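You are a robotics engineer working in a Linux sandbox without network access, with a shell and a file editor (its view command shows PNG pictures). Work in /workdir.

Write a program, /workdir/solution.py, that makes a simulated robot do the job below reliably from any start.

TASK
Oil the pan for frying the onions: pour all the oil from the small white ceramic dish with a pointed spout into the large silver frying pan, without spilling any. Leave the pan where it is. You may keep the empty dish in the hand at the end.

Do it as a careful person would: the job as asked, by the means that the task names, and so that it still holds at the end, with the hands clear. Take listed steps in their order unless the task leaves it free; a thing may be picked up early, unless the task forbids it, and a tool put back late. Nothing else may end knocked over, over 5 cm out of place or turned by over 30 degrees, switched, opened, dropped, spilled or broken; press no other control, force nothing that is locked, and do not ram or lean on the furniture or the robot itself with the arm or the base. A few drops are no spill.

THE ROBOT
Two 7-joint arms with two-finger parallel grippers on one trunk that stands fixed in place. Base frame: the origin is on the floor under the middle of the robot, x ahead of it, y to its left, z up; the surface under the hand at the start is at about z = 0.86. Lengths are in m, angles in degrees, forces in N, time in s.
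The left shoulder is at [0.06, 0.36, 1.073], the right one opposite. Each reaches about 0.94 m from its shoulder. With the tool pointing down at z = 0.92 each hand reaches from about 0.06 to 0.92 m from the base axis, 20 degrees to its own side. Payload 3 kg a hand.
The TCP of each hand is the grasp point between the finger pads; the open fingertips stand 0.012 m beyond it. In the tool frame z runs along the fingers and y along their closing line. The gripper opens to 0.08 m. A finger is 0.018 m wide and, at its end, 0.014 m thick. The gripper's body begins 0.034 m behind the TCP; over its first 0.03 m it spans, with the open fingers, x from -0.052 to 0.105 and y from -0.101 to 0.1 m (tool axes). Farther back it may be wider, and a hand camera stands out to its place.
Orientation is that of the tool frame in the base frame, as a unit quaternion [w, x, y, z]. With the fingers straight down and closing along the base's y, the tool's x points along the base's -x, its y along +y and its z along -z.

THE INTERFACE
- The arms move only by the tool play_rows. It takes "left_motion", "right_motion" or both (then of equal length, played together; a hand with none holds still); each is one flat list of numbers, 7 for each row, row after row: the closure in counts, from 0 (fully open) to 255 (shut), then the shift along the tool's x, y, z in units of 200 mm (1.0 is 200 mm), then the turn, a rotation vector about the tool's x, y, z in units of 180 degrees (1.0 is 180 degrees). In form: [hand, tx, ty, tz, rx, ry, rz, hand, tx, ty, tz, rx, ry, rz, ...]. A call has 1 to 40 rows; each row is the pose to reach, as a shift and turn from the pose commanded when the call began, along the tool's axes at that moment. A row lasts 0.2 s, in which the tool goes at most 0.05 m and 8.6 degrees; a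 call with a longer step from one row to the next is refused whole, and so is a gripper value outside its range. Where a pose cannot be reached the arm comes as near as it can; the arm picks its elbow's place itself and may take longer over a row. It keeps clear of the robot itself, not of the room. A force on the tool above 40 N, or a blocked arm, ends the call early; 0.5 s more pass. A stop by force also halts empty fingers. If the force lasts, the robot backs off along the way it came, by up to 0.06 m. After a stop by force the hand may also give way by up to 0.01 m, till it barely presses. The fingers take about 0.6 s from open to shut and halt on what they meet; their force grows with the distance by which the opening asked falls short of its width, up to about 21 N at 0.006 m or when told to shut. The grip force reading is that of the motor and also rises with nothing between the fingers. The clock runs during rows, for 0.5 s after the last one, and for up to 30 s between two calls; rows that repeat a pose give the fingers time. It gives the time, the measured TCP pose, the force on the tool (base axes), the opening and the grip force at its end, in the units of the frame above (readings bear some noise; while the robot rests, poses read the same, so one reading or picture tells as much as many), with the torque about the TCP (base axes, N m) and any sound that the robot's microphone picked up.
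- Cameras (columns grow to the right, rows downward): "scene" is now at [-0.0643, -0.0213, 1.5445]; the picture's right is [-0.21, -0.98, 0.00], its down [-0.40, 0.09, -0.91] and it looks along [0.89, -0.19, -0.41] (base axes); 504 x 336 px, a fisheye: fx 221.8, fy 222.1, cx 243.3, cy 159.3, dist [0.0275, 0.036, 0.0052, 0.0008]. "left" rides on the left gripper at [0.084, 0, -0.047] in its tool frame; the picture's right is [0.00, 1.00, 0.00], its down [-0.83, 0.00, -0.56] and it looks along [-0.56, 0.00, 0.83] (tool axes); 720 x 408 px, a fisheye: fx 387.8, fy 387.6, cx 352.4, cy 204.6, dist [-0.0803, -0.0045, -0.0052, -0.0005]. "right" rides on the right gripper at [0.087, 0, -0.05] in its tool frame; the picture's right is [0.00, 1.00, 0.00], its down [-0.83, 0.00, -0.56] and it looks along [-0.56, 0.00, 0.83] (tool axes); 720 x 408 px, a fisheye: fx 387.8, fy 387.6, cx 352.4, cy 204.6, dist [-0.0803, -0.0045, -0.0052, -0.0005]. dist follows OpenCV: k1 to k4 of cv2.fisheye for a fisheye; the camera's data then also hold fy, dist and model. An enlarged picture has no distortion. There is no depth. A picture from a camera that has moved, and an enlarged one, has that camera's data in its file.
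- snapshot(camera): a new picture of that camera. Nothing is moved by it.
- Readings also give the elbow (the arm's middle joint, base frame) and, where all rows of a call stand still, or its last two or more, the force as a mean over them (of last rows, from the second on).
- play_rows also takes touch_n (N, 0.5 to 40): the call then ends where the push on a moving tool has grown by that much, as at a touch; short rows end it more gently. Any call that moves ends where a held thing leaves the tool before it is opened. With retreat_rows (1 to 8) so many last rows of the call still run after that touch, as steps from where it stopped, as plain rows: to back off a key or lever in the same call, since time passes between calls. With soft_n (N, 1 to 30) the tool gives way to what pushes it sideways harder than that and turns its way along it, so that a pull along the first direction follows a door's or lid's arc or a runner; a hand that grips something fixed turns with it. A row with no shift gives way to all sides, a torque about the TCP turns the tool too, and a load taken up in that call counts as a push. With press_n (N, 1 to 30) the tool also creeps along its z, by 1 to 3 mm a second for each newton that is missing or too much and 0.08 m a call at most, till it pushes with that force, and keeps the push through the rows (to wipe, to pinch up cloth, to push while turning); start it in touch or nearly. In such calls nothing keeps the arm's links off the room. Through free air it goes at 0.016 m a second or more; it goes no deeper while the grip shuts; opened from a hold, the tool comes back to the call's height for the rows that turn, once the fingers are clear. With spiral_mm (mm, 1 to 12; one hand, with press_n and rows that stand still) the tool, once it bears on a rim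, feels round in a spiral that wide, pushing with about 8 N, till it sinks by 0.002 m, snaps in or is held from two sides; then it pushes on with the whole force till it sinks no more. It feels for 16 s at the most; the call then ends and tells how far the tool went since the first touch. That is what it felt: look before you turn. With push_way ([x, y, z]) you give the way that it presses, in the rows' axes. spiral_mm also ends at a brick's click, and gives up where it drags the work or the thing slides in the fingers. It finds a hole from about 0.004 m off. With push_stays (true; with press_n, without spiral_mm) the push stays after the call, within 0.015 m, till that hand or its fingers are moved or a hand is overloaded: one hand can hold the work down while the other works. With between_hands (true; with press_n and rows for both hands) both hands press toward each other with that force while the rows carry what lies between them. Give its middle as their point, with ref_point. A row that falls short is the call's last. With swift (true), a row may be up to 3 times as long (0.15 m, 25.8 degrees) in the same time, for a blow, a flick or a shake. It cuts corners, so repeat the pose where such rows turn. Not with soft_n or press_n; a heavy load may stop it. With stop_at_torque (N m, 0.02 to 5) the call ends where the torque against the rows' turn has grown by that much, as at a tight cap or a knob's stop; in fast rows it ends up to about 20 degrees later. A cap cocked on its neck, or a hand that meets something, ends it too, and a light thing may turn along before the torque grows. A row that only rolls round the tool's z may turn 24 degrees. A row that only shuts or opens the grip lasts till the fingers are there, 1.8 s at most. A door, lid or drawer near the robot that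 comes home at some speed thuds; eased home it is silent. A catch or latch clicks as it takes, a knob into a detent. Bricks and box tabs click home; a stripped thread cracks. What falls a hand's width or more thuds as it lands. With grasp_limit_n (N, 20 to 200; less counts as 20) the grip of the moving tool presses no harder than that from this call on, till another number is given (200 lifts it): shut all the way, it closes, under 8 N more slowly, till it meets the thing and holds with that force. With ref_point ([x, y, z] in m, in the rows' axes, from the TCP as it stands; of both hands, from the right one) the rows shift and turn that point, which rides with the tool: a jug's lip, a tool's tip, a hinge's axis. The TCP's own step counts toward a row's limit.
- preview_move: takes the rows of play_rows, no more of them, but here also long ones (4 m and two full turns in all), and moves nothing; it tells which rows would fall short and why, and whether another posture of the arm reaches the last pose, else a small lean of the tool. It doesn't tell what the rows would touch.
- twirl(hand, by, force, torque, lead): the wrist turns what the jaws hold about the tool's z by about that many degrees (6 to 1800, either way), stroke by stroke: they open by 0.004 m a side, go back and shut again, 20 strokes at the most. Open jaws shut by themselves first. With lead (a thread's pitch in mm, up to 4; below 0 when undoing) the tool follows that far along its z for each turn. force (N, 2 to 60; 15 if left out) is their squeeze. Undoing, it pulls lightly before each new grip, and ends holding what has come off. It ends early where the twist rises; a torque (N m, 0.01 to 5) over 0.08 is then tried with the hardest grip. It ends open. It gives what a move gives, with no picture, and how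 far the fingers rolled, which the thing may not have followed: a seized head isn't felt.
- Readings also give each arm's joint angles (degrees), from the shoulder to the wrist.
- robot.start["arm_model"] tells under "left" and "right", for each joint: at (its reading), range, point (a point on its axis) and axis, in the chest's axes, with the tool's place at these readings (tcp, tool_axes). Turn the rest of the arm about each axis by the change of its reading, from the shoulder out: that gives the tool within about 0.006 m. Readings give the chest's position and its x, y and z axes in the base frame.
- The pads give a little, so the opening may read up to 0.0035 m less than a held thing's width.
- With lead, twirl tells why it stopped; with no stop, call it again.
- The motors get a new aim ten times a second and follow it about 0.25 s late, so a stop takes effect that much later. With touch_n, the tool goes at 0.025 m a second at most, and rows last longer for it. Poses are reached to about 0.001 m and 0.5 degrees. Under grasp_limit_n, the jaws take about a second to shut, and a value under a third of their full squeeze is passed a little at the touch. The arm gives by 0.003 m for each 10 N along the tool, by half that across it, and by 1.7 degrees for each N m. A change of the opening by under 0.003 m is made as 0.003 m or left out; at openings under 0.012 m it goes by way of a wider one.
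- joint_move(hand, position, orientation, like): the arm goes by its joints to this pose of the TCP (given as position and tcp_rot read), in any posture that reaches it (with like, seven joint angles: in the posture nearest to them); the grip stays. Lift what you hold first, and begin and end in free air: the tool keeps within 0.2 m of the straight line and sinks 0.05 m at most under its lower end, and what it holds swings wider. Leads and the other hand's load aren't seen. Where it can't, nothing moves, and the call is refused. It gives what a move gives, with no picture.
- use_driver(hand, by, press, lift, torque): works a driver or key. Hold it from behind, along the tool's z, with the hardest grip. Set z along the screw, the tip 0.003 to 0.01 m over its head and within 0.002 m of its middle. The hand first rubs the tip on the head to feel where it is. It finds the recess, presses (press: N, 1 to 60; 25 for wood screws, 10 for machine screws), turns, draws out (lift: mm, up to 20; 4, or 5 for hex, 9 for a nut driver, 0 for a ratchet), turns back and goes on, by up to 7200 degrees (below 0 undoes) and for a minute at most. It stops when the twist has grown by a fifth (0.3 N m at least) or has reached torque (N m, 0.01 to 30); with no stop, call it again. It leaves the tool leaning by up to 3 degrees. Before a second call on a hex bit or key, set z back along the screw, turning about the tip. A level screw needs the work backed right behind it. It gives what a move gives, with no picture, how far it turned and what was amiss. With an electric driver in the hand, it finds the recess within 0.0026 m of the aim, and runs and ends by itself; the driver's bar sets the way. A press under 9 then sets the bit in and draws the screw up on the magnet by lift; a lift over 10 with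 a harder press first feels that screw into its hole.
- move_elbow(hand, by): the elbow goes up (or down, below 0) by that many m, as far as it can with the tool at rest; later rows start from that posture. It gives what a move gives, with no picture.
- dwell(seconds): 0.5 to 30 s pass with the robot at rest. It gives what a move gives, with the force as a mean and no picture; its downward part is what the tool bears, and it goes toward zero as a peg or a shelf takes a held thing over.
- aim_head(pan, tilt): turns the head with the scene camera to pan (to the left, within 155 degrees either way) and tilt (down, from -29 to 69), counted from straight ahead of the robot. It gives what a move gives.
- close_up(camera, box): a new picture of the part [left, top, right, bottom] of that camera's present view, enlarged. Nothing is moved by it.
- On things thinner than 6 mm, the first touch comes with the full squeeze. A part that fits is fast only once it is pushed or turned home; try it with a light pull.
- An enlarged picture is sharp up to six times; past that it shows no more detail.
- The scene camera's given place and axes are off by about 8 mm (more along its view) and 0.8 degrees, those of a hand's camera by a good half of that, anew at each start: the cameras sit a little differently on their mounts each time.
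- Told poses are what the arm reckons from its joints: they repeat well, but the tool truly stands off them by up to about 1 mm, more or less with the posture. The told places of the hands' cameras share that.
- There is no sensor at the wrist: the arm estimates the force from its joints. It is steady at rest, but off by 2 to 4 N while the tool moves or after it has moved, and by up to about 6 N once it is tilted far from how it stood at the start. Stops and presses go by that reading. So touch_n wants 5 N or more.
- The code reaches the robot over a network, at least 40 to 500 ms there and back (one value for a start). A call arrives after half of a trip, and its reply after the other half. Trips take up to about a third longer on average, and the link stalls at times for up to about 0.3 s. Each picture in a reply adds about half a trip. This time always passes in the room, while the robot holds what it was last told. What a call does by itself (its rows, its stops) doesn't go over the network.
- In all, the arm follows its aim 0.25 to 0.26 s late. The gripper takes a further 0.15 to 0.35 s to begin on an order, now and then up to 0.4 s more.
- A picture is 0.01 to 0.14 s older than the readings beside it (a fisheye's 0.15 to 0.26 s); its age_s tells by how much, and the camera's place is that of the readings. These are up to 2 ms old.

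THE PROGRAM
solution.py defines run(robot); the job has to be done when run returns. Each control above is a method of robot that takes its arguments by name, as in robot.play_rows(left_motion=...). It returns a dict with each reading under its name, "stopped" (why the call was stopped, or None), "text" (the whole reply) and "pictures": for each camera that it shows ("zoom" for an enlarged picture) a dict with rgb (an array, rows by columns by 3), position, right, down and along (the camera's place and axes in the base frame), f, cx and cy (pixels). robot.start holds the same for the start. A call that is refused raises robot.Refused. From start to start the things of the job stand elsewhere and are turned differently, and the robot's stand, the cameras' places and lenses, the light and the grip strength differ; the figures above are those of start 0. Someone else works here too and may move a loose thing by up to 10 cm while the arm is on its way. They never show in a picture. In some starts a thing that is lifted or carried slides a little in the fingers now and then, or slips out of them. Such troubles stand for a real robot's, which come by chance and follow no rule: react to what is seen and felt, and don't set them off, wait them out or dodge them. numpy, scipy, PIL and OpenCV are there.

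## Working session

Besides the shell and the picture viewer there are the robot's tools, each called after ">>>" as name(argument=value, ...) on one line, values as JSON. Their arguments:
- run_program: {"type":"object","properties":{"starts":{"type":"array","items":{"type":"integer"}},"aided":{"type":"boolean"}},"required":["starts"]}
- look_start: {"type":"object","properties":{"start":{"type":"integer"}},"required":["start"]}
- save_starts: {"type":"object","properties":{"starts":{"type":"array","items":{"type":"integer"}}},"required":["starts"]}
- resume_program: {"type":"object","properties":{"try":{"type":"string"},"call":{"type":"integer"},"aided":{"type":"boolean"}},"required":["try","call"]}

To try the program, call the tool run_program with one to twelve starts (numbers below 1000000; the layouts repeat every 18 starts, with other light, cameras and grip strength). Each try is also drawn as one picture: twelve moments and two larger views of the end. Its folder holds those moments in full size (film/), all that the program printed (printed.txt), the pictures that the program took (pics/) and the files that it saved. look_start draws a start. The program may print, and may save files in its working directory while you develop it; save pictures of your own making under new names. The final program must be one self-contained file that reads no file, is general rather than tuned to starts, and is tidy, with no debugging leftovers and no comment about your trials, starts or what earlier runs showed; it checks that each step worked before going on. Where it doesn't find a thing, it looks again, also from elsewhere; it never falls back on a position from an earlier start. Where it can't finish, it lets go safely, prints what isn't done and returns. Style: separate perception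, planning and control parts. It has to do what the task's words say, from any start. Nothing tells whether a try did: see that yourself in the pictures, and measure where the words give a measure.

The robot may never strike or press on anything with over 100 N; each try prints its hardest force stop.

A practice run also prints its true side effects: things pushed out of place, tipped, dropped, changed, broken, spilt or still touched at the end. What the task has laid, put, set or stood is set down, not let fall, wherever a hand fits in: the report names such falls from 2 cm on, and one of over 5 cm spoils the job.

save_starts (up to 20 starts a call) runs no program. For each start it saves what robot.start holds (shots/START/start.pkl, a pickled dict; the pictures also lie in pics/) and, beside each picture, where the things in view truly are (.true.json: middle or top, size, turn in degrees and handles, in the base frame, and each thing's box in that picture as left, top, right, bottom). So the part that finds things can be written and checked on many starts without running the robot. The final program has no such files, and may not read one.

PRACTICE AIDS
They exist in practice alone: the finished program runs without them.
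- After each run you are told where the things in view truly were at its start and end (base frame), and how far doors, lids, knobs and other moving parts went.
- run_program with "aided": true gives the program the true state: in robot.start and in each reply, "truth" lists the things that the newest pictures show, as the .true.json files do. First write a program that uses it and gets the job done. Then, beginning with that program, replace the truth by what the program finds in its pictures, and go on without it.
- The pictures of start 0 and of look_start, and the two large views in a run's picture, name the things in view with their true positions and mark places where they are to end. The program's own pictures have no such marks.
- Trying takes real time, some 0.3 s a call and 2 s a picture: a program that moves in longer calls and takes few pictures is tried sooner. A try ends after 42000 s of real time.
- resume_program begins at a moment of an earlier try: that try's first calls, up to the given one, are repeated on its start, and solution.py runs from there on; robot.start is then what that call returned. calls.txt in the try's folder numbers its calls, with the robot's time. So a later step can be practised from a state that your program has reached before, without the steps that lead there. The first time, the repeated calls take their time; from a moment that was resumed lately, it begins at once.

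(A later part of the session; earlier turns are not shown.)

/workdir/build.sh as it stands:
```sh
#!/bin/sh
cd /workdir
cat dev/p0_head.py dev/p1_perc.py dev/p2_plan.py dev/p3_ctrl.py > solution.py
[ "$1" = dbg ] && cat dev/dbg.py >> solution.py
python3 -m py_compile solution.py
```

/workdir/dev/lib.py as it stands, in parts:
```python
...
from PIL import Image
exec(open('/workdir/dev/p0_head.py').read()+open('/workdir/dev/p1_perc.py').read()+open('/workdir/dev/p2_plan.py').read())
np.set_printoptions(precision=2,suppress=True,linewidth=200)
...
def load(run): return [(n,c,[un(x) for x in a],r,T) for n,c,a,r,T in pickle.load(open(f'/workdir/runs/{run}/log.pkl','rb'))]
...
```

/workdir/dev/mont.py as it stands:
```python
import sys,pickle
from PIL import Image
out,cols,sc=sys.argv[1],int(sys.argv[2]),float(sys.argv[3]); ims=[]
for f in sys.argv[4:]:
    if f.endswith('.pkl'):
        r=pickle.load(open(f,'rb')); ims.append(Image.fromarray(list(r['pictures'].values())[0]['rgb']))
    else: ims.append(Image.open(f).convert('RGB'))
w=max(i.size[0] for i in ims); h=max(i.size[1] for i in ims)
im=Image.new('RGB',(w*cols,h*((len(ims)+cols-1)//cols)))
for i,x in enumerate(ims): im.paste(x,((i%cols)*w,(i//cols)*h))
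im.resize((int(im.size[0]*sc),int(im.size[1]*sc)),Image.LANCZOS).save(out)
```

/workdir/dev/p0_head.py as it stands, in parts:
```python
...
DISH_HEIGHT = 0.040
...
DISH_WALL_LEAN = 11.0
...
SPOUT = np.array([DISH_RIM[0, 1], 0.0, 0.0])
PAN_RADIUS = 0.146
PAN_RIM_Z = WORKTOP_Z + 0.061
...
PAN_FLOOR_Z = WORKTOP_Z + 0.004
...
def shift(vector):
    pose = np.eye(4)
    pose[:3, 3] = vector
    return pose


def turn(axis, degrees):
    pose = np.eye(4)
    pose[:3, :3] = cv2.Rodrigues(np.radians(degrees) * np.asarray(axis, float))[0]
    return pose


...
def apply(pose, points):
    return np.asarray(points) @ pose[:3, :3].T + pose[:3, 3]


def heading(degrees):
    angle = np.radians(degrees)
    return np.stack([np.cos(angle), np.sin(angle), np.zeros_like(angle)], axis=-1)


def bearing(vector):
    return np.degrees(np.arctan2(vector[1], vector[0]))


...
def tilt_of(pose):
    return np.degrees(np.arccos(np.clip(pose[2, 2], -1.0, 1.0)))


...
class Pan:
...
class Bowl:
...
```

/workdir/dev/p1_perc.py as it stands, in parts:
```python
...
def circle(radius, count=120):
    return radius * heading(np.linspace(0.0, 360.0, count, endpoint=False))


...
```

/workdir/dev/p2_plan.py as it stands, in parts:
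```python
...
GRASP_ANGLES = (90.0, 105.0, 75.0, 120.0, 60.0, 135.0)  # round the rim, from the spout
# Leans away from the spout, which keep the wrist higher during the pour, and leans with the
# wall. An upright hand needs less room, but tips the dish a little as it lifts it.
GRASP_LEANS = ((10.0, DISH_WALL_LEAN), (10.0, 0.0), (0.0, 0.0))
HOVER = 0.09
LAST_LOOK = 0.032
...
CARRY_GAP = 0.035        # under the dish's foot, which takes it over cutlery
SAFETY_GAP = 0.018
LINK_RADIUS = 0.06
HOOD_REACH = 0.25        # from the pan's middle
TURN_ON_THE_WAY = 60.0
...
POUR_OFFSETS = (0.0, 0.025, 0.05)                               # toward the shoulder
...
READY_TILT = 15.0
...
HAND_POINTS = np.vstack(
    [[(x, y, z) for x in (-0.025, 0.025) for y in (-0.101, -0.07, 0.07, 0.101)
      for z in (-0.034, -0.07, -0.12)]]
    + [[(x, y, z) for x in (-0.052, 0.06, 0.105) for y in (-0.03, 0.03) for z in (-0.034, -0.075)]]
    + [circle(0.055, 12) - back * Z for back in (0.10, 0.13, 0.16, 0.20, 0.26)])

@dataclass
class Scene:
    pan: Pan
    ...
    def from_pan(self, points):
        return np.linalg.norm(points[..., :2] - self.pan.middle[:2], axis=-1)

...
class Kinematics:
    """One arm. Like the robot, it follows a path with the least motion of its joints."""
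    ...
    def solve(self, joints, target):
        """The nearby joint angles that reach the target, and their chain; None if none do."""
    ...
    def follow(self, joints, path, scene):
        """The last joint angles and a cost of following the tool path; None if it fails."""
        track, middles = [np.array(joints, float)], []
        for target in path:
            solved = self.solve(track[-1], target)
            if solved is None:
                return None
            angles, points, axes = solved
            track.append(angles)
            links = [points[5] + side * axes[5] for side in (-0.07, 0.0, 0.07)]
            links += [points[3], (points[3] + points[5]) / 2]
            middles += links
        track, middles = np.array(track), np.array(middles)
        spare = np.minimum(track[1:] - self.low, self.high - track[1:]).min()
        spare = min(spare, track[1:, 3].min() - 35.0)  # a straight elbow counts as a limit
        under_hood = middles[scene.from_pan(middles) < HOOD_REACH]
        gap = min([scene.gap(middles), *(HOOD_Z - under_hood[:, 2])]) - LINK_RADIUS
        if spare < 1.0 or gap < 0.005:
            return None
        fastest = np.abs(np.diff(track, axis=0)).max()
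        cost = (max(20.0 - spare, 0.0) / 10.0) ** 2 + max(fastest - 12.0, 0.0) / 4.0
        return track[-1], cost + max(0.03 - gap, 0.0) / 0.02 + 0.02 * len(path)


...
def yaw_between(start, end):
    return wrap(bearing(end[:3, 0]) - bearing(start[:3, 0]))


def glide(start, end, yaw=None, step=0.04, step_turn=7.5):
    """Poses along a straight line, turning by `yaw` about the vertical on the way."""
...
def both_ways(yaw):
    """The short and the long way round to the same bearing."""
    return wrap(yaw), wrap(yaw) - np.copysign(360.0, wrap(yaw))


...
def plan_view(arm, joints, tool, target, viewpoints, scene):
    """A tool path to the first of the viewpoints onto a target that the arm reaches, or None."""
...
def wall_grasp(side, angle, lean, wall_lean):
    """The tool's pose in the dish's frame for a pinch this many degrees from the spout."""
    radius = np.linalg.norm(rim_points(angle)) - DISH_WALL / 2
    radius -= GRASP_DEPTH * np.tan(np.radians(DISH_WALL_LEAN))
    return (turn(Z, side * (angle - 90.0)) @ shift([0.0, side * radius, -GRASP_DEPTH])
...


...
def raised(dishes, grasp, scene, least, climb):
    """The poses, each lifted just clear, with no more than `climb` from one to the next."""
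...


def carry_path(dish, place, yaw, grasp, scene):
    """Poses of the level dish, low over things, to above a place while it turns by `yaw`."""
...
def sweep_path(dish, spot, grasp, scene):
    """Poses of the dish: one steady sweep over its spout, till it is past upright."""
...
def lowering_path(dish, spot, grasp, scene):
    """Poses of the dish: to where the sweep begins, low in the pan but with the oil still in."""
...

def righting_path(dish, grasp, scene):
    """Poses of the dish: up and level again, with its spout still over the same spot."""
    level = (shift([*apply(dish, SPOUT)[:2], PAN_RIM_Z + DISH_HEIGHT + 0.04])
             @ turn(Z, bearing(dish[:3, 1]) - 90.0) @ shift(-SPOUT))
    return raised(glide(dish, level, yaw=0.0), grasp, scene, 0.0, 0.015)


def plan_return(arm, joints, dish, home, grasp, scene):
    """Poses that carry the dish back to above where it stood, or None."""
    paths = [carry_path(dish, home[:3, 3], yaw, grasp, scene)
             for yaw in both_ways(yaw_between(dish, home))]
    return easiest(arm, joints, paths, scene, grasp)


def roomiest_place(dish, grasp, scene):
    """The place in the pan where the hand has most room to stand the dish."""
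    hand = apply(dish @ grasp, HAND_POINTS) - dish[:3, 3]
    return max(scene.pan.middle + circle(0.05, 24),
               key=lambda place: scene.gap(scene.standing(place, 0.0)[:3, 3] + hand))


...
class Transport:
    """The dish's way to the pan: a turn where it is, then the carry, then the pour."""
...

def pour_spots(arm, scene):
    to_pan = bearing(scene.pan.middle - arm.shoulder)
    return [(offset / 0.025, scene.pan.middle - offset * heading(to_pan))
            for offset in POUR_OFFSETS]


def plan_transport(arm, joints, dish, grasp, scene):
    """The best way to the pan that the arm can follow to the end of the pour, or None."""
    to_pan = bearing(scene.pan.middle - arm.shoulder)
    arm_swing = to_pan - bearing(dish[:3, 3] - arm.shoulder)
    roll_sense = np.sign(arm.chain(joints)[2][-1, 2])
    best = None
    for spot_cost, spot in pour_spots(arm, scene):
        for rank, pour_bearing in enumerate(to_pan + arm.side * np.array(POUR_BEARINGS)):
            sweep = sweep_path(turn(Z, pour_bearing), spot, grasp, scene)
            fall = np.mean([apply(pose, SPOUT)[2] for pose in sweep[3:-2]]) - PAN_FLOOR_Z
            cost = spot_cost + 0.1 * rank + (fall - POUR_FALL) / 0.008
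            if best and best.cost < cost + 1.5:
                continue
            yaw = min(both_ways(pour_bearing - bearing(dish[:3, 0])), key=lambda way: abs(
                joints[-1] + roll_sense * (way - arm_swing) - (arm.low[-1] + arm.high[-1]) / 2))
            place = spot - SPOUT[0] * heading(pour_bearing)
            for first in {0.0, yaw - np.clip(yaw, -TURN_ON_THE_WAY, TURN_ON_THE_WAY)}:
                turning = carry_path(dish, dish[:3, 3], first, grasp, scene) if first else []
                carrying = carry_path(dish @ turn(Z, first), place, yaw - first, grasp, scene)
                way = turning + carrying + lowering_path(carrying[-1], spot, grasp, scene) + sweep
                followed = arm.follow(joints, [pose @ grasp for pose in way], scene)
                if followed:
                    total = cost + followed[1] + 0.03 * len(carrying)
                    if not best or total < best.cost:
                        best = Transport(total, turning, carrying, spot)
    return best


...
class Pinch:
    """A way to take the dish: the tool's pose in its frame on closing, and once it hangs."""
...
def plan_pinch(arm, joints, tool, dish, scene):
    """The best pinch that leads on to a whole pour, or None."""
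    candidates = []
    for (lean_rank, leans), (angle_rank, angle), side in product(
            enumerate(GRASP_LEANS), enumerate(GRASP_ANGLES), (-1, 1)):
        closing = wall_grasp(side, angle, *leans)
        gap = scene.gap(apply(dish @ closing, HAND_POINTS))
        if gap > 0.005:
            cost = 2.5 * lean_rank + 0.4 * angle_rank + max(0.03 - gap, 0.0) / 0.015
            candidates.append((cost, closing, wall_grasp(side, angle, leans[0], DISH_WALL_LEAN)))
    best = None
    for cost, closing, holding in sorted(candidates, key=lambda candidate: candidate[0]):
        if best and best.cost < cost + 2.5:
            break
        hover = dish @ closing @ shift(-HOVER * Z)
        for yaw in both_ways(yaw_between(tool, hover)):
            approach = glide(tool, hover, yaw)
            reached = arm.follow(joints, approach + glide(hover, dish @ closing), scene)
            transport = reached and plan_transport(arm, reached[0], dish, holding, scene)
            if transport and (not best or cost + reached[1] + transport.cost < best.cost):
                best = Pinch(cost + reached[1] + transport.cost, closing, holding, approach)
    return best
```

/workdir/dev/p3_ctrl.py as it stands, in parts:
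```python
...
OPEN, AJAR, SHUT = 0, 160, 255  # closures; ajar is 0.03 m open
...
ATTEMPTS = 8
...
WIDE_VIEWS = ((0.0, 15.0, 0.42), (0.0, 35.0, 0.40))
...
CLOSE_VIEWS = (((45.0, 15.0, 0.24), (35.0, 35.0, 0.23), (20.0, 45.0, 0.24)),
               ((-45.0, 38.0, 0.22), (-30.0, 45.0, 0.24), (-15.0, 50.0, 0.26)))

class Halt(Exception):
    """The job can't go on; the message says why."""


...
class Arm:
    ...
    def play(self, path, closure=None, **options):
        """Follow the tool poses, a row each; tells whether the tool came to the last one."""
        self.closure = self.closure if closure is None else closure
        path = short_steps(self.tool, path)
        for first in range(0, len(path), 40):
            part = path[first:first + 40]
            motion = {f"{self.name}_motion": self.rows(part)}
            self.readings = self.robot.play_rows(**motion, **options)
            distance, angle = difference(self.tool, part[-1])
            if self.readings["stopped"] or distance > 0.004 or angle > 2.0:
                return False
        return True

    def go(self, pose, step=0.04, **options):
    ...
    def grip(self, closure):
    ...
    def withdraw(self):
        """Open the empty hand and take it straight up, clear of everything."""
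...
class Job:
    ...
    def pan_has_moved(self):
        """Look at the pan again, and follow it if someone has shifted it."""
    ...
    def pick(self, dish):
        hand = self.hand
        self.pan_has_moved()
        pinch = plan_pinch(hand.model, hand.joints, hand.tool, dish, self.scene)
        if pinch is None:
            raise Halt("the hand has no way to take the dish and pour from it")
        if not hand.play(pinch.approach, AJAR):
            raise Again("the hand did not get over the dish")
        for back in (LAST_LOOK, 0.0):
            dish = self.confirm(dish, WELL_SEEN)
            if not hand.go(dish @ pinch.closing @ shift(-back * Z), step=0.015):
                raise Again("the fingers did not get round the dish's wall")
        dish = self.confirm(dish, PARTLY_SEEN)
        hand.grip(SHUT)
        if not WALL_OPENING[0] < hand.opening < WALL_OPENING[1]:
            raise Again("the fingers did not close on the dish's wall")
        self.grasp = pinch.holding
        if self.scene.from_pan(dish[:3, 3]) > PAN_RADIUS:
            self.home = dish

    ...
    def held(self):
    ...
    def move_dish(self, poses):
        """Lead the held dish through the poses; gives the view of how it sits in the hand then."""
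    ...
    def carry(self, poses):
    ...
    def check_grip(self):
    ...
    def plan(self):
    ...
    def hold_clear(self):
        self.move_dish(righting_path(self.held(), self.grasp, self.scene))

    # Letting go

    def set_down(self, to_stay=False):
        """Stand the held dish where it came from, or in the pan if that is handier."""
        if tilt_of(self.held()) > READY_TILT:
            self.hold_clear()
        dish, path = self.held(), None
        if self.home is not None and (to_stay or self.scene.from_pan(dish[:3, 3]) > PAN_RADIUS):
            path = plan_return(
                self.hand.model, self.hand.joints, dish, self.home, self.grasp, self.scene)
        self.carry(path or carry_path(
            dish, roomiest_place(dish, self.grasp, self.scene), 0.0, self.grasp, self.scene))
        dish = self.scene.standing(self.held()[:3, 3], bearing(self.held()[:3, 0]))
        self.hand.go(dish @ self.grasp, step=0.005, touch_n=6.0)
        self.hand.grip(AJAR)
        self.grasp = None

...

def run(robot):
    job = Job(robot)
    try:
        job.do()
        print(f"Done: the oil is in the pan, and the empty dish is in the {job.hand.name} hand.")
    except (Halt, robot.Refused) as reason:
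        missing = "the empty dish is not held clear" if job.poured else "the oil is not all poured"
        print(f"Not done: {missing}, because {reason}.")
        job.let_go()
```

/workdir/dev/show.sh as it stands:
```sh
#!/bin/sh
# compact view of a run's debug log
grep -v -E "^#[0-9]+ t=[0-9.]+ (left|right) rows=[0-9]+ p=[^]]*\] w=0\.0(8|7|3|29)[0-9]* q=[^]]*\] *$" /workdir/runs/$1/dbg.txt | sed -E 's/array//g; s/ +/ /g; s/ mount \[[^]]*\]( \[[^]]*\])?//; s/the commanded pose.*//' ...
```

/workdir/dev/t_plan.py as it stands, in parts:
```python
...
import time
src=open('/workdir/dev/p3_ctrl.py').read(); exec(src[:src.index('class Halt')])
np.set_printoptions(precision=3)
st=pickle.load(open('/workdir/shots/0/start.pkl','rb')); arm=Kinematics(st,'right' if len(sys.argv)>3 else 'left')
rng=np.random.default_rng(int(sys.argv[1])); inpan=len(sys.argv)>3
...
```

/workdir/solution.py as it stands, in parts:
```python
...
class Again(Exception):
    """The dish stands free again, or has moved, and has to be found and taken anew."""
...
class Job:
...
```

```bash
cd /workdir && python3 - <<'EOF'
p='dev/p2_plan.py'; s=open(p).read()
s=s.replace("""# Leans away from the spout, which keep the wrist higher during the pour, and leans with the
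# wall. An upright hand needs less room, but tips the dish a little as it lifts it.
GRASP_LEANS = ((10.0, DISH_WALL_LEAN), (10.0, 0.0), (0.0, 0.0))
""","""# A cost, a lean away from the spout, which keeps the wrist higher during the pour, and a lean
# with the wall. An upright hand needs less room, but tips the dish a little as it takes it.
GRASP_LEANS = ((0.0, 10.0, DISH_WALL_LEAN), (1.5, 3.0, DISH_WALL_LEAN), (2.5, -5.0, DISH_WALL_LEAN),
               (3.5, 10.0, 0.0), (5.0, 0.0, 0.0))
""")
s=s.replace("""    for (lean_rank, leans), (angle_rank, angle), side in product(
            enumerate(GRASP_LEANS), enumerate(GRASP_ANGLES), (-1, 1)):
        closing = wall_grasp(side, angle, *leans)
        gap = scene.gap(apply(dish @ closing, HAND_POINTS))
        if gap > 0.005:
            cost = 2.5 * lean_rank + 0.4 * angle_rank + max(0.03 - gap, 0.0) / 0.015
            candidates.append((cost, closing, wall_grasp(side, angle, leans[0], DISH_WALL_LEAN)))
""","""    for (lean_cost, lean, wall_lean), (rank, angle), side in product(
            GRASP_LEANS, enumerate(GRASP_ANGLES), (-1, 1)):
        closing = wall_grasp(side, angle, lean, wall_lean)
        gap = room_for_hand(dish, closing, scene)
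        if gap > LEAST_GAP:
            cost = lean_cost + 0.4 * rank + max(0.03 - gap, 0.0) / 0.015
            candidates.append((cost, closing, wall_grasp(side, angle, lean, DISH_WALL_LEAN)))
""")
s=s.replace("""SAFETY_GAP = 0.018
""","""SAFETY_GAP = 0.018
LEAST_GAP = 0.005
""")
s=s.replace("if spare < 1.0 or gap < 0.005:","if spare < 1.0 or gap < LEAST_GAP:")
old=s[s.index("def righting_path"):s.index("def plan_return")]
s=s.replace(old,'''def pour_spots(arm, scene):
    """Spots in the pan, from its middle toward the arm, each with a cost."""
    to_pan = bearing(scene.pan.middle - arm.shoulder)
    return [(offset / 0.025, scene.pan.middle - offset * heading(to_pan))
            for offset in POUR_OFFSETS]


def plan_righting(arm, joints, dish, grasp, scene):
    """Poses of the dish: level again, over the pan's near side and as high as is easy."""
    _, place = pour_spots(arm, scene)[-1]
    for foot_z in (PAN_RIM_Z + 0.04, PAN_RIM_Z + 0.01, PAN_FLOOR_Z + CARRY_GAP):
        level = shift([*place[:2], foot_z + DISH_HEIGHT]) @ turn(Z, bearing(dish[:3, 1]) - 90.0)
        path = raised(glide(dish, level, yaw=0.0, step=0.025), grasp, scene, 0.0, 0.015)
        if arm.follow(joints, [pose @ grasp for pose in path], scene):
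            break
    return path


''')
old=s[s.index("def pour_spots(arm, scene):\n    to_pan"):s.index("def plan_transport")]
s=s.replace(old,"")
old=s[s.index("def roomiest_place"):s.index("@dataclass\nclass Transport")]
s=s.replace(old,'''def room_for_hand(dish, grasp, scene):
    """The gap under the hand if the dish stood right below where it is."""
    standing = scene.standing(dish[:3, 3], bearing(dish[:3, 0]))
    return scene.gap(apply(standing @ grasp, HAND_POINTS))


def roomiest_place(dish, grasp, scene):
    """The place in the pan where the hand has most room to stand the dish."""
    return max(scene.pan.middle + circle(0.05, 24),
               key=lambda place: room_for_hand(shift(place - dish[:3, 3]) @ dish, grasp, scene))


''')
open(p,'w').write(s)

p='dev/p3_ctrl.py'; s=open(p).read()
s=s.replace("distance > 0.004 or angle > 2.0:","distance > 0.008 or angle > 3.0:")
s=s.replace("""        self.pan_has_moved()
        transport = self.plan()
        self.carry(transport.turning or transport.carrying[:1])
        self.check_grip()
        for _ in range(ATTEMPTS):
""","""        self.pan_has_moved()
        self.carry(carry_path(self.held(), self.held()[:3, 3], 0.0, self.grasp, self.scene)[:1])
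        self.check_grip()
        turning = self.plan().turning
        if turning:
            self.carry(turning)
            self.check_grip()
        for _ in range(ATTEMPTS):
""")
s=s.replace("""        self.move_dish(righting_path(self.held(), self.grasp, self.scene))
""","""        self.move_dish(plan_righting(
            self.hand.model, self.hand.joints, self.held(), self.grasp, self.scene))
""")
old=s[s.index("    def set_down"):s.index("def run(robot)")]
s=s.replace(old,'''    def way_to_stand(self, to_stay):
        """Poses that take the dish over where it came from, or over the pan if that is handier."""
        dish, path = self.held(), None
        if self.home is not None:
            over_home = np.linalg.norm((dish - self.home)[:2, 3]) < 0.02
            if over_home and room_for_hand(dish, self.grasp, self.scene) > LEAST_GAP:
                return []
            if to_stay or self.scene.from_pan(dish[:3, 3]) > PAN_RADIUS:
                path = plan_return(
                    self.hand.model, self.hand.joints, dish, self.home, self.grasp, self.scene)
        return path or carry_path(
            dish, roomiest_place(dish, self.grasp, self.scene), 0.0, self.grasp, self.scene)

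    def set_down(self, to_stay=False):
        if tilt_of(self.held()) > READY_TILT:
            self.hold_clear()
        path = self.way_to_stand(to_stay)
        if path:
            self.carry(path)
        dish = self.scene.standing(self.held()[:3, 3], bearing(self.held()[:3, 0]))
        self.hand.go(dish @ self.grasp, step=0.005, touch_n=6.0)
        self.hand.grip(AJAR)
        self.grasp = None

    def let_go(self):
        """Put a dish with oil in it back and take the hand away; an empty one may stay in it."""
        try:
            if self.grasp is not None and not self.poured:
                self.set_down(to_stay=True)
        except (Halt, Again, self.robot.Refused) as trouble:
            print(f"The dish could not be put back: {trouble}.")
        if self.grasp is None:
            self.hand.withdraw()


''')
open(p,'w').write(s)
EOF
./build.sh dbg; cd dev; cat > t_lay.py <<'EOF'
from lib import *
import time
src=open('/workdir/dev/p3_ctrl.py').read(); exec(src[:src.index('class Halt')])
L=[(.463,.31,-135,.639,-.157),(.454,.443,-131,.589,-.057),(.446,.434,-151,.639,-.107),(.513,.506,-33,.639,-.057),(.502,.365,-33,.689,-.107),(.455,.488,-135,.639,-.057),(.467,.456,-97,.639,-.057),(.542,.411,66,.689,-.157),(.472,.357,-107,.589,-.107),(.503,.295,-8,.639,-.107),(.51,.373,-173,.639,-.107),(.558,.385,-62,.689,-.057),(.501,.38,154,.639,-.157),(.579,.462,-36,.689,-.107),(.491,.48,29,.689,-.057),(.457,.333,34,.589,-.107),(.477,.389,21,.639,-.057),(.6,.338,167,.689,-.107)]
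st=pickle.load(open('/workdir/shots/0/start.pkl','rb')); arm=Kinematics(st,'left')
for i,(x,y,yaw,px,py) in enumerate(L):
    off=np.array([px-.639,py+.157,0])
    scene=Scene(Pan(np.array([.573,-.2355,PAN_RIM_Z])+off,50.),[Bowl(np.array([.73,.342,0])+off,.076),Bowl(np.array([.757,.537,0])+off,.092)])
    dish=scene.standing(np.array([x,y,0])-0.005*heading(yaw),yaw); tool=arm.tool; q=arm.home
    for tgt,vs in ((np.array([.53,.36,.9]),WIDE_VIEWS),*[(dish[:3,3],v) for v in CLOSE_VIEWS]):
        path=plan_view(arm,q,tool,tgt,vs,scene); q=arm.follow(q,path,scene)[0]; tool=path[-1]
    t0=time.time(); o=plan_pinch(arm,q,tool,dish,scene); dt=time.time()-t0
    q1,c1=arm.follow(q,o.approach+glide(o.approach[-1],dish@o.closing),scene); t=plan_transport(arm,q1,dish,o.holding,scene)
    sw=sweep_path(t.carrying[-1],t.spot,o.holding,scene); low=lowering_path(t.carrying[-1],t.spot,o.holding,scene); back=lowering_path(sw[-1],t.spot,o.holding,scene)
    qs=[q1]
    for p in t.turning+t.carrying+low+sw+back: qs.append(arm.solve(qs[-1],p@o.holding)[0])
    up=plan_righting(arm,qs[-1],back[-1],o.holding,scene)
    for p in up: qs.append(arm.solve(qs[-1],p@o.holding)[0])
    qs=np.array(qs)
    print(i,f'{dt:.1f}s at {bearing(o.closing[:,3]):.0f} tilt {180-tilt_of(o.closing):.0f} cost {o.cost:.1f} gap {room_for_hand(dish,o.closing,scene)*1e3:.0f} bear {bearing(t.carrying[-1][:,0]):.0f} off {np.linalg.norm(t.spot-scene.pan.middle):.3f} fall',np.round([1e3*(apply(p,SPOUT)[2]-PAN_FLOOR_Z) for p in sw[3::3]]),'q4',qs[:,3].min().round(),'q7',qs[:,6].min().round(),qs[:,6].max().round(),'end',up[-1][2,3].round(3),flush=True)
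EOF
python3 t_lay.py
```

```text
0 0.8s at -105 tilt 15 cost 2.6 gap 43 bear -134 off 0.000 fall [35. 35. 35. 35.] q4 60.0 q7 -164.0 -91.0 end 1.001
1 0.3s at 90 tilt 15 cost 2.9 gap 43 bear -147 off 0.000 fall [46. 40. 38. 48.] q4 59.0 q7 -139.0 -62.0 end 1.001
2 2.0s at -105 tilt 15 cost 3.4 gap 43 bear -132 off 0.000 fall [35. 35. 35. 35.] q4 76.0 q7 -188.0 -94.0 end 1.001
3 1.8s at 90 tilt 15 cost 3.2 gap 43 bear -144 off 0.025 fall [35. 35. 35. 48.] q4 53.0 q7 -103.0 -60.0 end 1.001
4 5.1s at -90 tilt 15 cost 4.0 gap 43 bear -144 off 0.000 fall [46. 40. 38. 48.] q4 79.0 q7 -107.0 -14.0 end 1.001
5 1.2s at -90 tilt 15 cost 3.1 gap 43 bear -129 off 0.000 fall [46. 40. 38. 48.] q4 91.0 q7 -169.0 -73.0 end 1.001
6 1.3s at -105 tilt 15 cost 3.0 gap 43 bear -129 off 0.000 fall [35. 35. 35. 35.] q4 87.0 q7 -140.0 -87.0 end 1.001
7 2.9s at -105 tilt 15 cost 3.0 gap 43 bear -147 off 0.000 fall [35. 35. 35. 35.] q4 54.0 q7 -113.0 70.0 end 1.001
8 0.6s at -105 tilt 15 cost 3.2 gap 43 bear -150 off 0.000 fall [35. 35. 35. 35.] q4 93.0 q7 -145.0 -88.0 end 1.001
9 1.1s at -90 tilt 15 cost 2.7 gap 43 bear -147 off 0.000 fall [46. 40. 38. 48.] q4 90.0 q7 -98.0 33.0 end 1.001
10 2.1s at -90 tilt 15 cost 4.0 gap 43 bear -147 off 0.000 fall [46. 40. 38. 48.] q4 89.0 q7 -198.0 -65.0 end 1.001
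11 0.1s at -90 tilt 15 cost 2.6 gap 43 bear -141 off 0.000 fall [46. 40. 38. 48.] q4 90.0 q7 -116.0 -51.0 end 1.001
12 20.5s at -135 tilt 11 cost 8.0 gap 47 bear -149 off 0.000 fall [35. 35. 35. 57.] q4 62.0 q7 -161.0 106.0 end 1.001
13 1.2s at -90 tilt 15 cost 2.8 gap 43 bear -144 off 0.000 fall [46. 40. 38. 48.] q4 79.0 q7 -107.0 -44.0 end 1.001
14 1.8s at -105 tilt 15 cost 2.6 gap 43 bear -126 off 0.000 fall [35. 35. 35. 35.] q4 71.0 q7 -105.0 31.0 end 1.001
15 3.1s at -105 tilt 15 cost 3.1 gap 43 bear -135 off 0.000 fall [35. 35. 35. 35.] q4 82.0 q7 -102.0 53.0 end 1.001
16 1.4s at -105 tilt 15 cost 2.9 gap 43 bear -129 off 0.000 fall [35. 35. 35. 35.] q4 83.0 q7 -108.0 34.0 end 1.001
17 9.2s at 75 tilt 12 cost 12.4 gap 46 bear 166 off 0.050 fall [57. 61. 75. 95.] q4 54.0 q7 -187.0 -37.0 end 1.001
```

```bash
cd /workdir && python3 - <<'EOF'
p='dev/p2_plan.py'; s=open(p).read()
s=s.replace('''def plan_transport(arm, joints, dish, grasp, scene):
    """The best way to the pan that the arm can follow to the end of the pour, or None."""
''','''def plan_transport(arm, joints, dish, grasp, scene, to_beat=np.inf):
    """The best way to the pan that the arm can follow to the end of the pour, or None."""
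''')
s=s.replace("""            if best and best.cost < cost + 1.5:
                continue
""","""            if to_beat < cost + 1.5:
                continue
""")
s=s.replace("""                if followed:
                    total = cost + followed[1] + 0.03 * len(carrying)
                    if not best or total < best.cost:
                        best = Transport(total, turning, carrying, spot)
    return best
""","""                total = cost + followed[1] + 0.03 * len(carrying) if followed else np.inf
                if total < to_beat:
                    best, to_beat = Transport(total, turning, carrying, spot), total
    return best
""")
old=s[s.index("    best = None\n    for cost, closing, holding in sorted"):]
s=s.replace(old,'''    best, to_beat = None, np.inf
    for cost, closing, holding in sorted(candidates, key=lambda candidate: candidate[0]):
        if to_beat < cost + 2.5:
            break
        hover = dish @ closing @ shift(-HOVER * Z)
        for yaw in both_ways(yaw_between(tool, hover)):
            approach = glide(tool, hover, yaw)
            reached = arm.follow(joints, approach + glide(hover, dish @ closing), scene)
            transport = reached and plan_transport(
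                arm, reached[0], dish, holding, scene, to_beat - cost - reached[1])
            if transport:
                to_beat = cost + reached[1] + transport.cost
                best = Pinch(to_beat, closing, holding, approach)
    return best


''')
open(p,'w').write(s)
EOF
./build.sh dbg; cd dev; python3 t_lay.py | cut -c1-60 | sed -n '5p;13p;18p'
```

```text
4 2.4s at -90 tilt 15 cost 4.0 gap 43 bear -144 off 0.000 fa
12 11.9s at -135 tilt 11 cost 8.0 gap 47 bear -149 off 0.000
17 7.2s at 75 tilt 12 cost 12.4 gap 46 bear 166 off 0.050 fa
```

>>> run_program(starts=[12,17], aided=true)

```text
start 12: the program ran to its end; ended at 83 s after 37 calls; force stops 0; side effects: none; picture: runs/015_start12/film.png
truly, at the start (base frame, m): oil dish middle [0.501, 0.38, 0.88], turned 154.0 degrees; frying pan middle [0.639, -0.157, 0.905], turned 50.0 degrees; hood filter flap middle [0.684, -0.382, 1.551], turned to 0.2 degrees (shut 0.0, open 80.0)
truly, at the end (base frame, m): oil dish middle [0.536, -0.203, 0.981], turned -145.0 degrees; frying pan middle [0.639, -0.157, 0.905], turned 50.0 degrees; oven temperature knob middle [0.382, -0.157, 0.811], turned to 0.0 degrees (shut 0.0, open 250.0); oven mode knob middle [0.382, -0.272, 0.811], turned to 0.0 degrees (shut 0.0, open 120.0); tablespoon middle [0.527, 0.116, 0.869], turned 31.0 degrees; front left ring knob middle [0.382, -0.388, 0.811], turned to 270.0 degrees (shut 270.0, open 0.0); top narrow drawer middle [0.6, 0.081, 0.735], slid to 0.0 (shut 0.0, open 0.38); back left ring knob middle [0.382, -0.46, 0.811], turned to 270.0 degrees (shut 270.0, open 0.0); back right ring knob middle [0.382, -0.532, 0.811], turned to 270.0 degrees (shut 270.0, open 0.0); front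 right ring knob middle [0.382, -0.604, 0.811], turned to 270.0 degrees (shut 270.0, open 0.0); hood filter flap middle [0.684, -0.382, 1.551], turned to 0.2 degrees (shut 0.0, open 80.0); hood light button middle [0.503, -0.498, 1.607], slid to -0.0 (shut 0.0, open 0.004); hood fan button middle [0.503, -0.6, 1.607], slid to -0.0 (shut 0.0, open 0.004)
truly, parts that move: hood filter flap turns from 0 (shut) to 80 (open) degrees: 0.2 at the start, 0.2 to 0.2 on the way, 0.2 at the end; back left ring knob turns from 270 (shut) to 0 (open) degrees: 270 at the start, 270 to 270 on the way, 270 at the end; front left ring knob turns from 270 (shut) to 0 (open) degrees: 270 at the start, 270 to 270 on the way, 270 at the end; back right ring knob turns from 270 (shut) to 0 (open) degrees: 270 at the start, 270 to 270 on the way, 270 at the end; front right ring knob turns from 270 (shut) to 0 (open) degrees: 270 at the start, 270 to 270 on the way, 270 at the end; oven mode knob turns from 0 (shut) to 120 (open) degrees: 0 at the start, 0 to 0 on the way, 0 at the end; hood light button slides from 0 (shut) to 4 (open) mm: -0 at the start, -0 to -0 on the way, -0 at the end; hood fan button slides from 0 (shut) to 4 (open) mm: -0 at the start, -0 to -0 on the way, -0 at the end
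Done: the oil is in the pan, and the empty dish is in the left hand.

start 17: the program ran to its end; ended at 66 s after 35 calls; force stops 0; side effects: none; picture: runs/015_start17/film.png
truly, at the start (base frame, m): oil dish middle [0.6, 0.338, 0.88], turned 167.0 degrees; frying pan middle [0.689, -0.107, 0.905], turned 50.0 degrees; hood filter flap middle [0.734, -0.332, 1.551], turned to 0.2 degrees (shut 0.0, open 80.0); tablespoon middle [0.577, 0.166, 0.869], turned 31.0 degrees; hood light button middle [0.553, -0.448, 1.607], slid to -0.0 (shut 0.0, open 0.004)
truly, at the end (base frame, m): oil dish middle [0.577, -0.157, 0.981], turned -173.0 degrees; frying pan middle [0.689, -0.107, 0.905], turned 50.0 degrees; oven mode knob middle [0.432, -0.222, 0.811], turned to 0.0 degrees (shut 0.0, open 120.0); oven temperature knob middle [0.432, -0.107, 0.811], turned to 0.0 degrees (shut 0.0, open 250.0); front left ring knob middle [0.432, -0.338, 0.811], turned to 270.0 degrees (shut 270.0, open 0.0); back left ring knob middle [0.432, -0.41, 0.811], turned to 270.0 degrees (shut 270.0, open 0.0); back right ring knob middle [0.432, -0.482, 0.811], turned to 270.0 degrees (shut 270.0, open 0.0); tablespoon middle [0.577, 0.166, 0.869], turned 31.0 degrees; front right ring knob middle [0.432, -0.554, 0.811], turned to 270.0 degrees (shut 270.0, open 0.0); top narrow drawer middle [0.65, 0.13, 0.735], slid to 0.0 (shut 0.0, open 0.38); hood filter flap middle [0.734, -0.332, 1.551], turned to 0.2 degrees (shut 0.0, open 80.0); hood fan button middle [0.553, -0.55, 1.607], slid to -0.0 (shut 0.0, open 0.004); hood light button middle [0.553, -0.448, 1.607], slid to -0.0 (shut 0.0, open 0.004)
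truly, parts that move: hood filter flap turns from 0 (shut) to 80 (open) degrees: 0.2 at the start, 0.2 to 0.2 on the way, 0.2 at the end; hood light button slides from 0 (shut) to 4 (open) mm: -0 at the start, -0 to -0 on the way, -0 at the end; back right ring knob turns from 270 (shut) to 0 (open) degrees: 270 at the start, 270 to 270 on the way, 270 at the end; back left ring knob turns from 270 (shut) to 0 (open) degrees: 270 at the start, 270 to 270 on the way, 270 at the end; front right ring knob turns from 270 (shut) to 0 (open) degrees: 270 at the start, 270 to 270 on the way, 270 at the end; front left ring knob turns from 270 (shut) to 0 (open) degrees: 270 at the start, 270 to 270 on the way, 270 at the end; oven mode knob turns from 0 (shut) to 120 (open) degrees: 0 at the start, 0 to 0 on the way, 0 at the end; hood fan button slides from 0 (shut) to 4 (open) mm: -0 at the start, -0 to -0 on the way, -0 at the end
Done: the oil is in the pan, and the empty dish is in the left hand.
```

View /workdir/runs/015_start17/film.png

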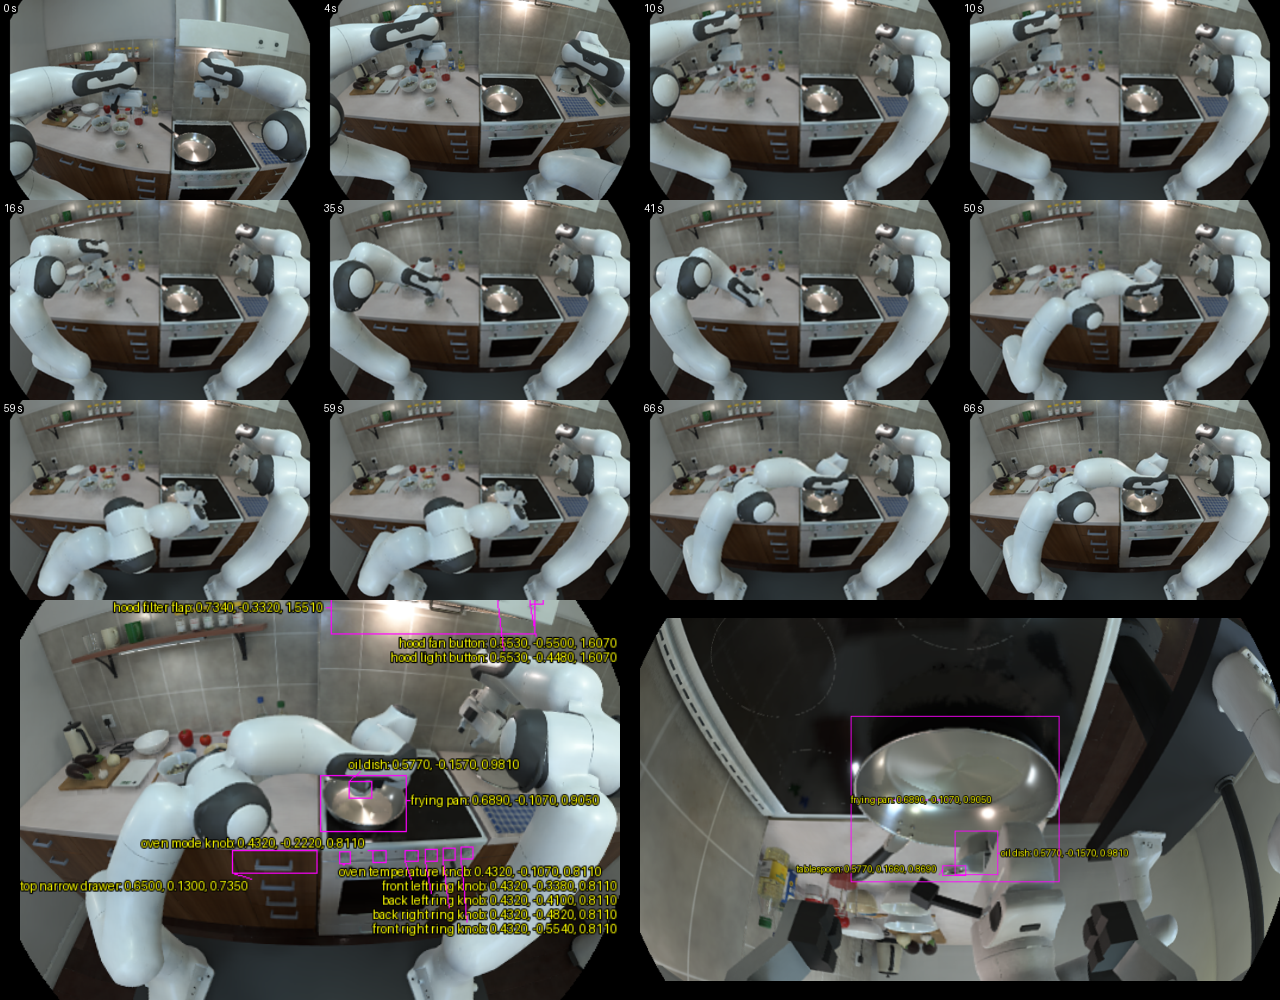

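```bash
cd /workdir; dev/show.sh 015_start17 150 | tail -22; ls runs/015_start17 runs/015_start17/film
```

```text
 measure_dish [0.605 0.338 0.9 ] 167 sup 0.90 err [-0.113 0.829 -0.007] yaw -0 tilt 0/0
 spot_pan [ 0.616 -0.188 0.921]
 plan_pinch 12.4 at 75 tilt 12
 refine_dish sup 0.85 moved [0.326 0.214] err [-0.119 0.514 -0.141] yaw 0 tilt 0/0
 refine_dish sup 0.82 moved [0.122 0.038] err [-0.143 0.472 -0.252] yaw -0 tilt 0/0
 refine_dish sup 0.89 moved [0.114 0.134] err [-0.224 0.481 -0.328] yaw -0 tilt 0/0
#21 t=41.3 left rows=4 p=[0.586, 0.3038, 0.8934] w=0.0043 q=[ 6 11 1 137 -21 26 -184] 
 spot_pan [ 0.616 -0.188 0.921]
#23 t=43.2 left rows=6 p=[0.5866, 0.3039, 0.9287] w=0.0043 q=[ 5 6 2 137 -18 29 -187] 
 track_in_hand sup 0.99 moved [1.503 0.628] depth 5.6 tilt 0 err [-1.833 1.706 -0.709] yaw -2 tilt 0/1
#25 t=50.2 left rows=25 p=[0.6297, -0.1866, 0.9335] w=0.0043 q=[ 43 62 10 41 -20 80 -139] 
 track_in_hand sup 0.99 moved [0.317 0.601] depth 5.7 tilt 0 err [ 0.007 0.932 -0.821] yaw -1 tilt 0/1
 spot_pan [ 0.616 -0.188 0.921]
#28 t=52.5 left rows=6 p=[0.629, -0.1871, 0.9177] w=0.0043 q=[ 46 52 4 64 -31 62 -126] 
 track_in_hand sup 1.00 moved [0.838 0.245] depth 6.7 tilt 15 err [0.023 0.477 0.077] yaw -2 tilt 15/16
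#30 t=59.2 left rows=29 p=[0.5836, -0.1914, 1.0292] w=0.0039 q=[ 87 53 -35 86 -90 76 -56] 
 track_in_hand sup 0.85 moved [0.42 0.448] depth 5.8 tilt 100 err [ 0.566 0.827 -0.569] yaw 8 tilt 100/101
#32 t=63.8 left rows=18 p=[0.6304, -0.1864, 0.9178] w=0.0039 q=[ 47 52 2 64 -30 61 -127] 
 track_in_hand sup 1.00 moved [0.344 0.453] depth 6.3 tilt 15 err [ 0.415 1.207 -0.309] yaw -1 tilt 15/16
 oil_edge 0.021012552082538605
#34 t=66.1 left rows=7 p=[0.5759, -0.192, 0.9947] w=0.0039 q=[ 44 47 10 59 -19 78 -135] 
 track_in_hand sup 0.86 moved [1.078 1.212] depth 5.6 tilt 1 err [-1.97 1.642 -0.655] yaw -1 tilt 1/1
runs/015_start17:
calls.txt
dbg.txt
film
film.png
log.pkl
pics
printed.txt
solution.py

runs/015_start17/film:
00_0s.png
01_4s.png
02_10s.png
03_10s.png
04_16s.png
05_35s.png
06_41s.png
07_50s.png
08_59s.png
09_59s.png
10_66s.png
11_66s.png
```

```bash
cd /workdir && ls runs/015_start17/pics | grep png | tail -22 | tr '\n' ' '; P=runs/015_start17/pics; python3 dev/mont.py /tmp/m.png 2 0.9 $(ls $P/*left.png | tail -6 | sed -n '1p;2p;4p;6p')
```

```text
000_left.png 000_right.png 000_scene.png 003_scene.png 005_right.png 008_left.png 010_left.png 013_left.png 015_left.png 016_right.png 019_left.png 021_left.png 023_left.png 026_right.png 028_left.png 031_left.png 032_right.png 034_left.png 037_left.png 039_left.png 042_left.png 
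```

View /tmp/m.png

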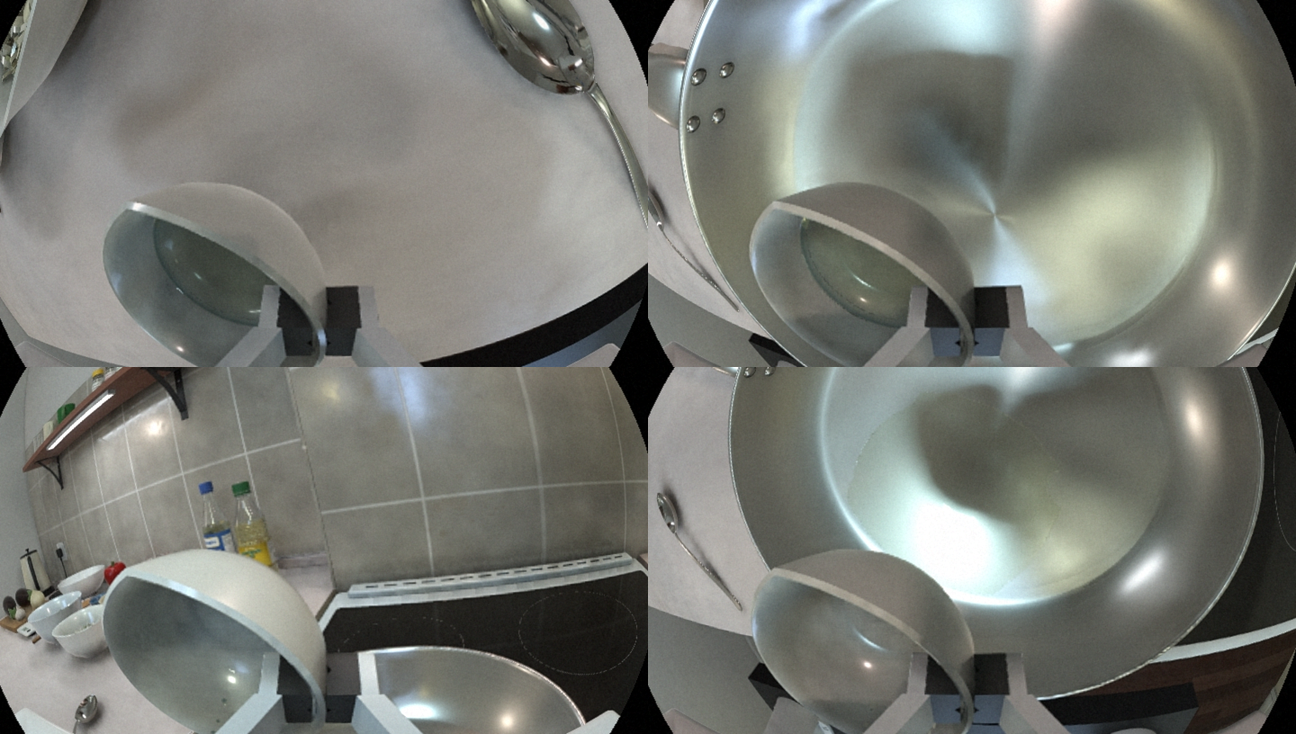

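```bash
cd /workdir && cat > dev/force_regrip.py <<'EOF'

_check=Job.check_grip
def _forced(self):
    if self.regrips==0 and self.scene.from_pan(self.held()[:3,3])<PAN_RADIUS:
        self.regrips+=1; self.set_down(); raise Again("forced regrip")
    _check(self)
Job.check_grip=_forced
EOF
./build.sh dbg; cat dev/force_regrip.py >> solution.py
```

```text
(no output)
```

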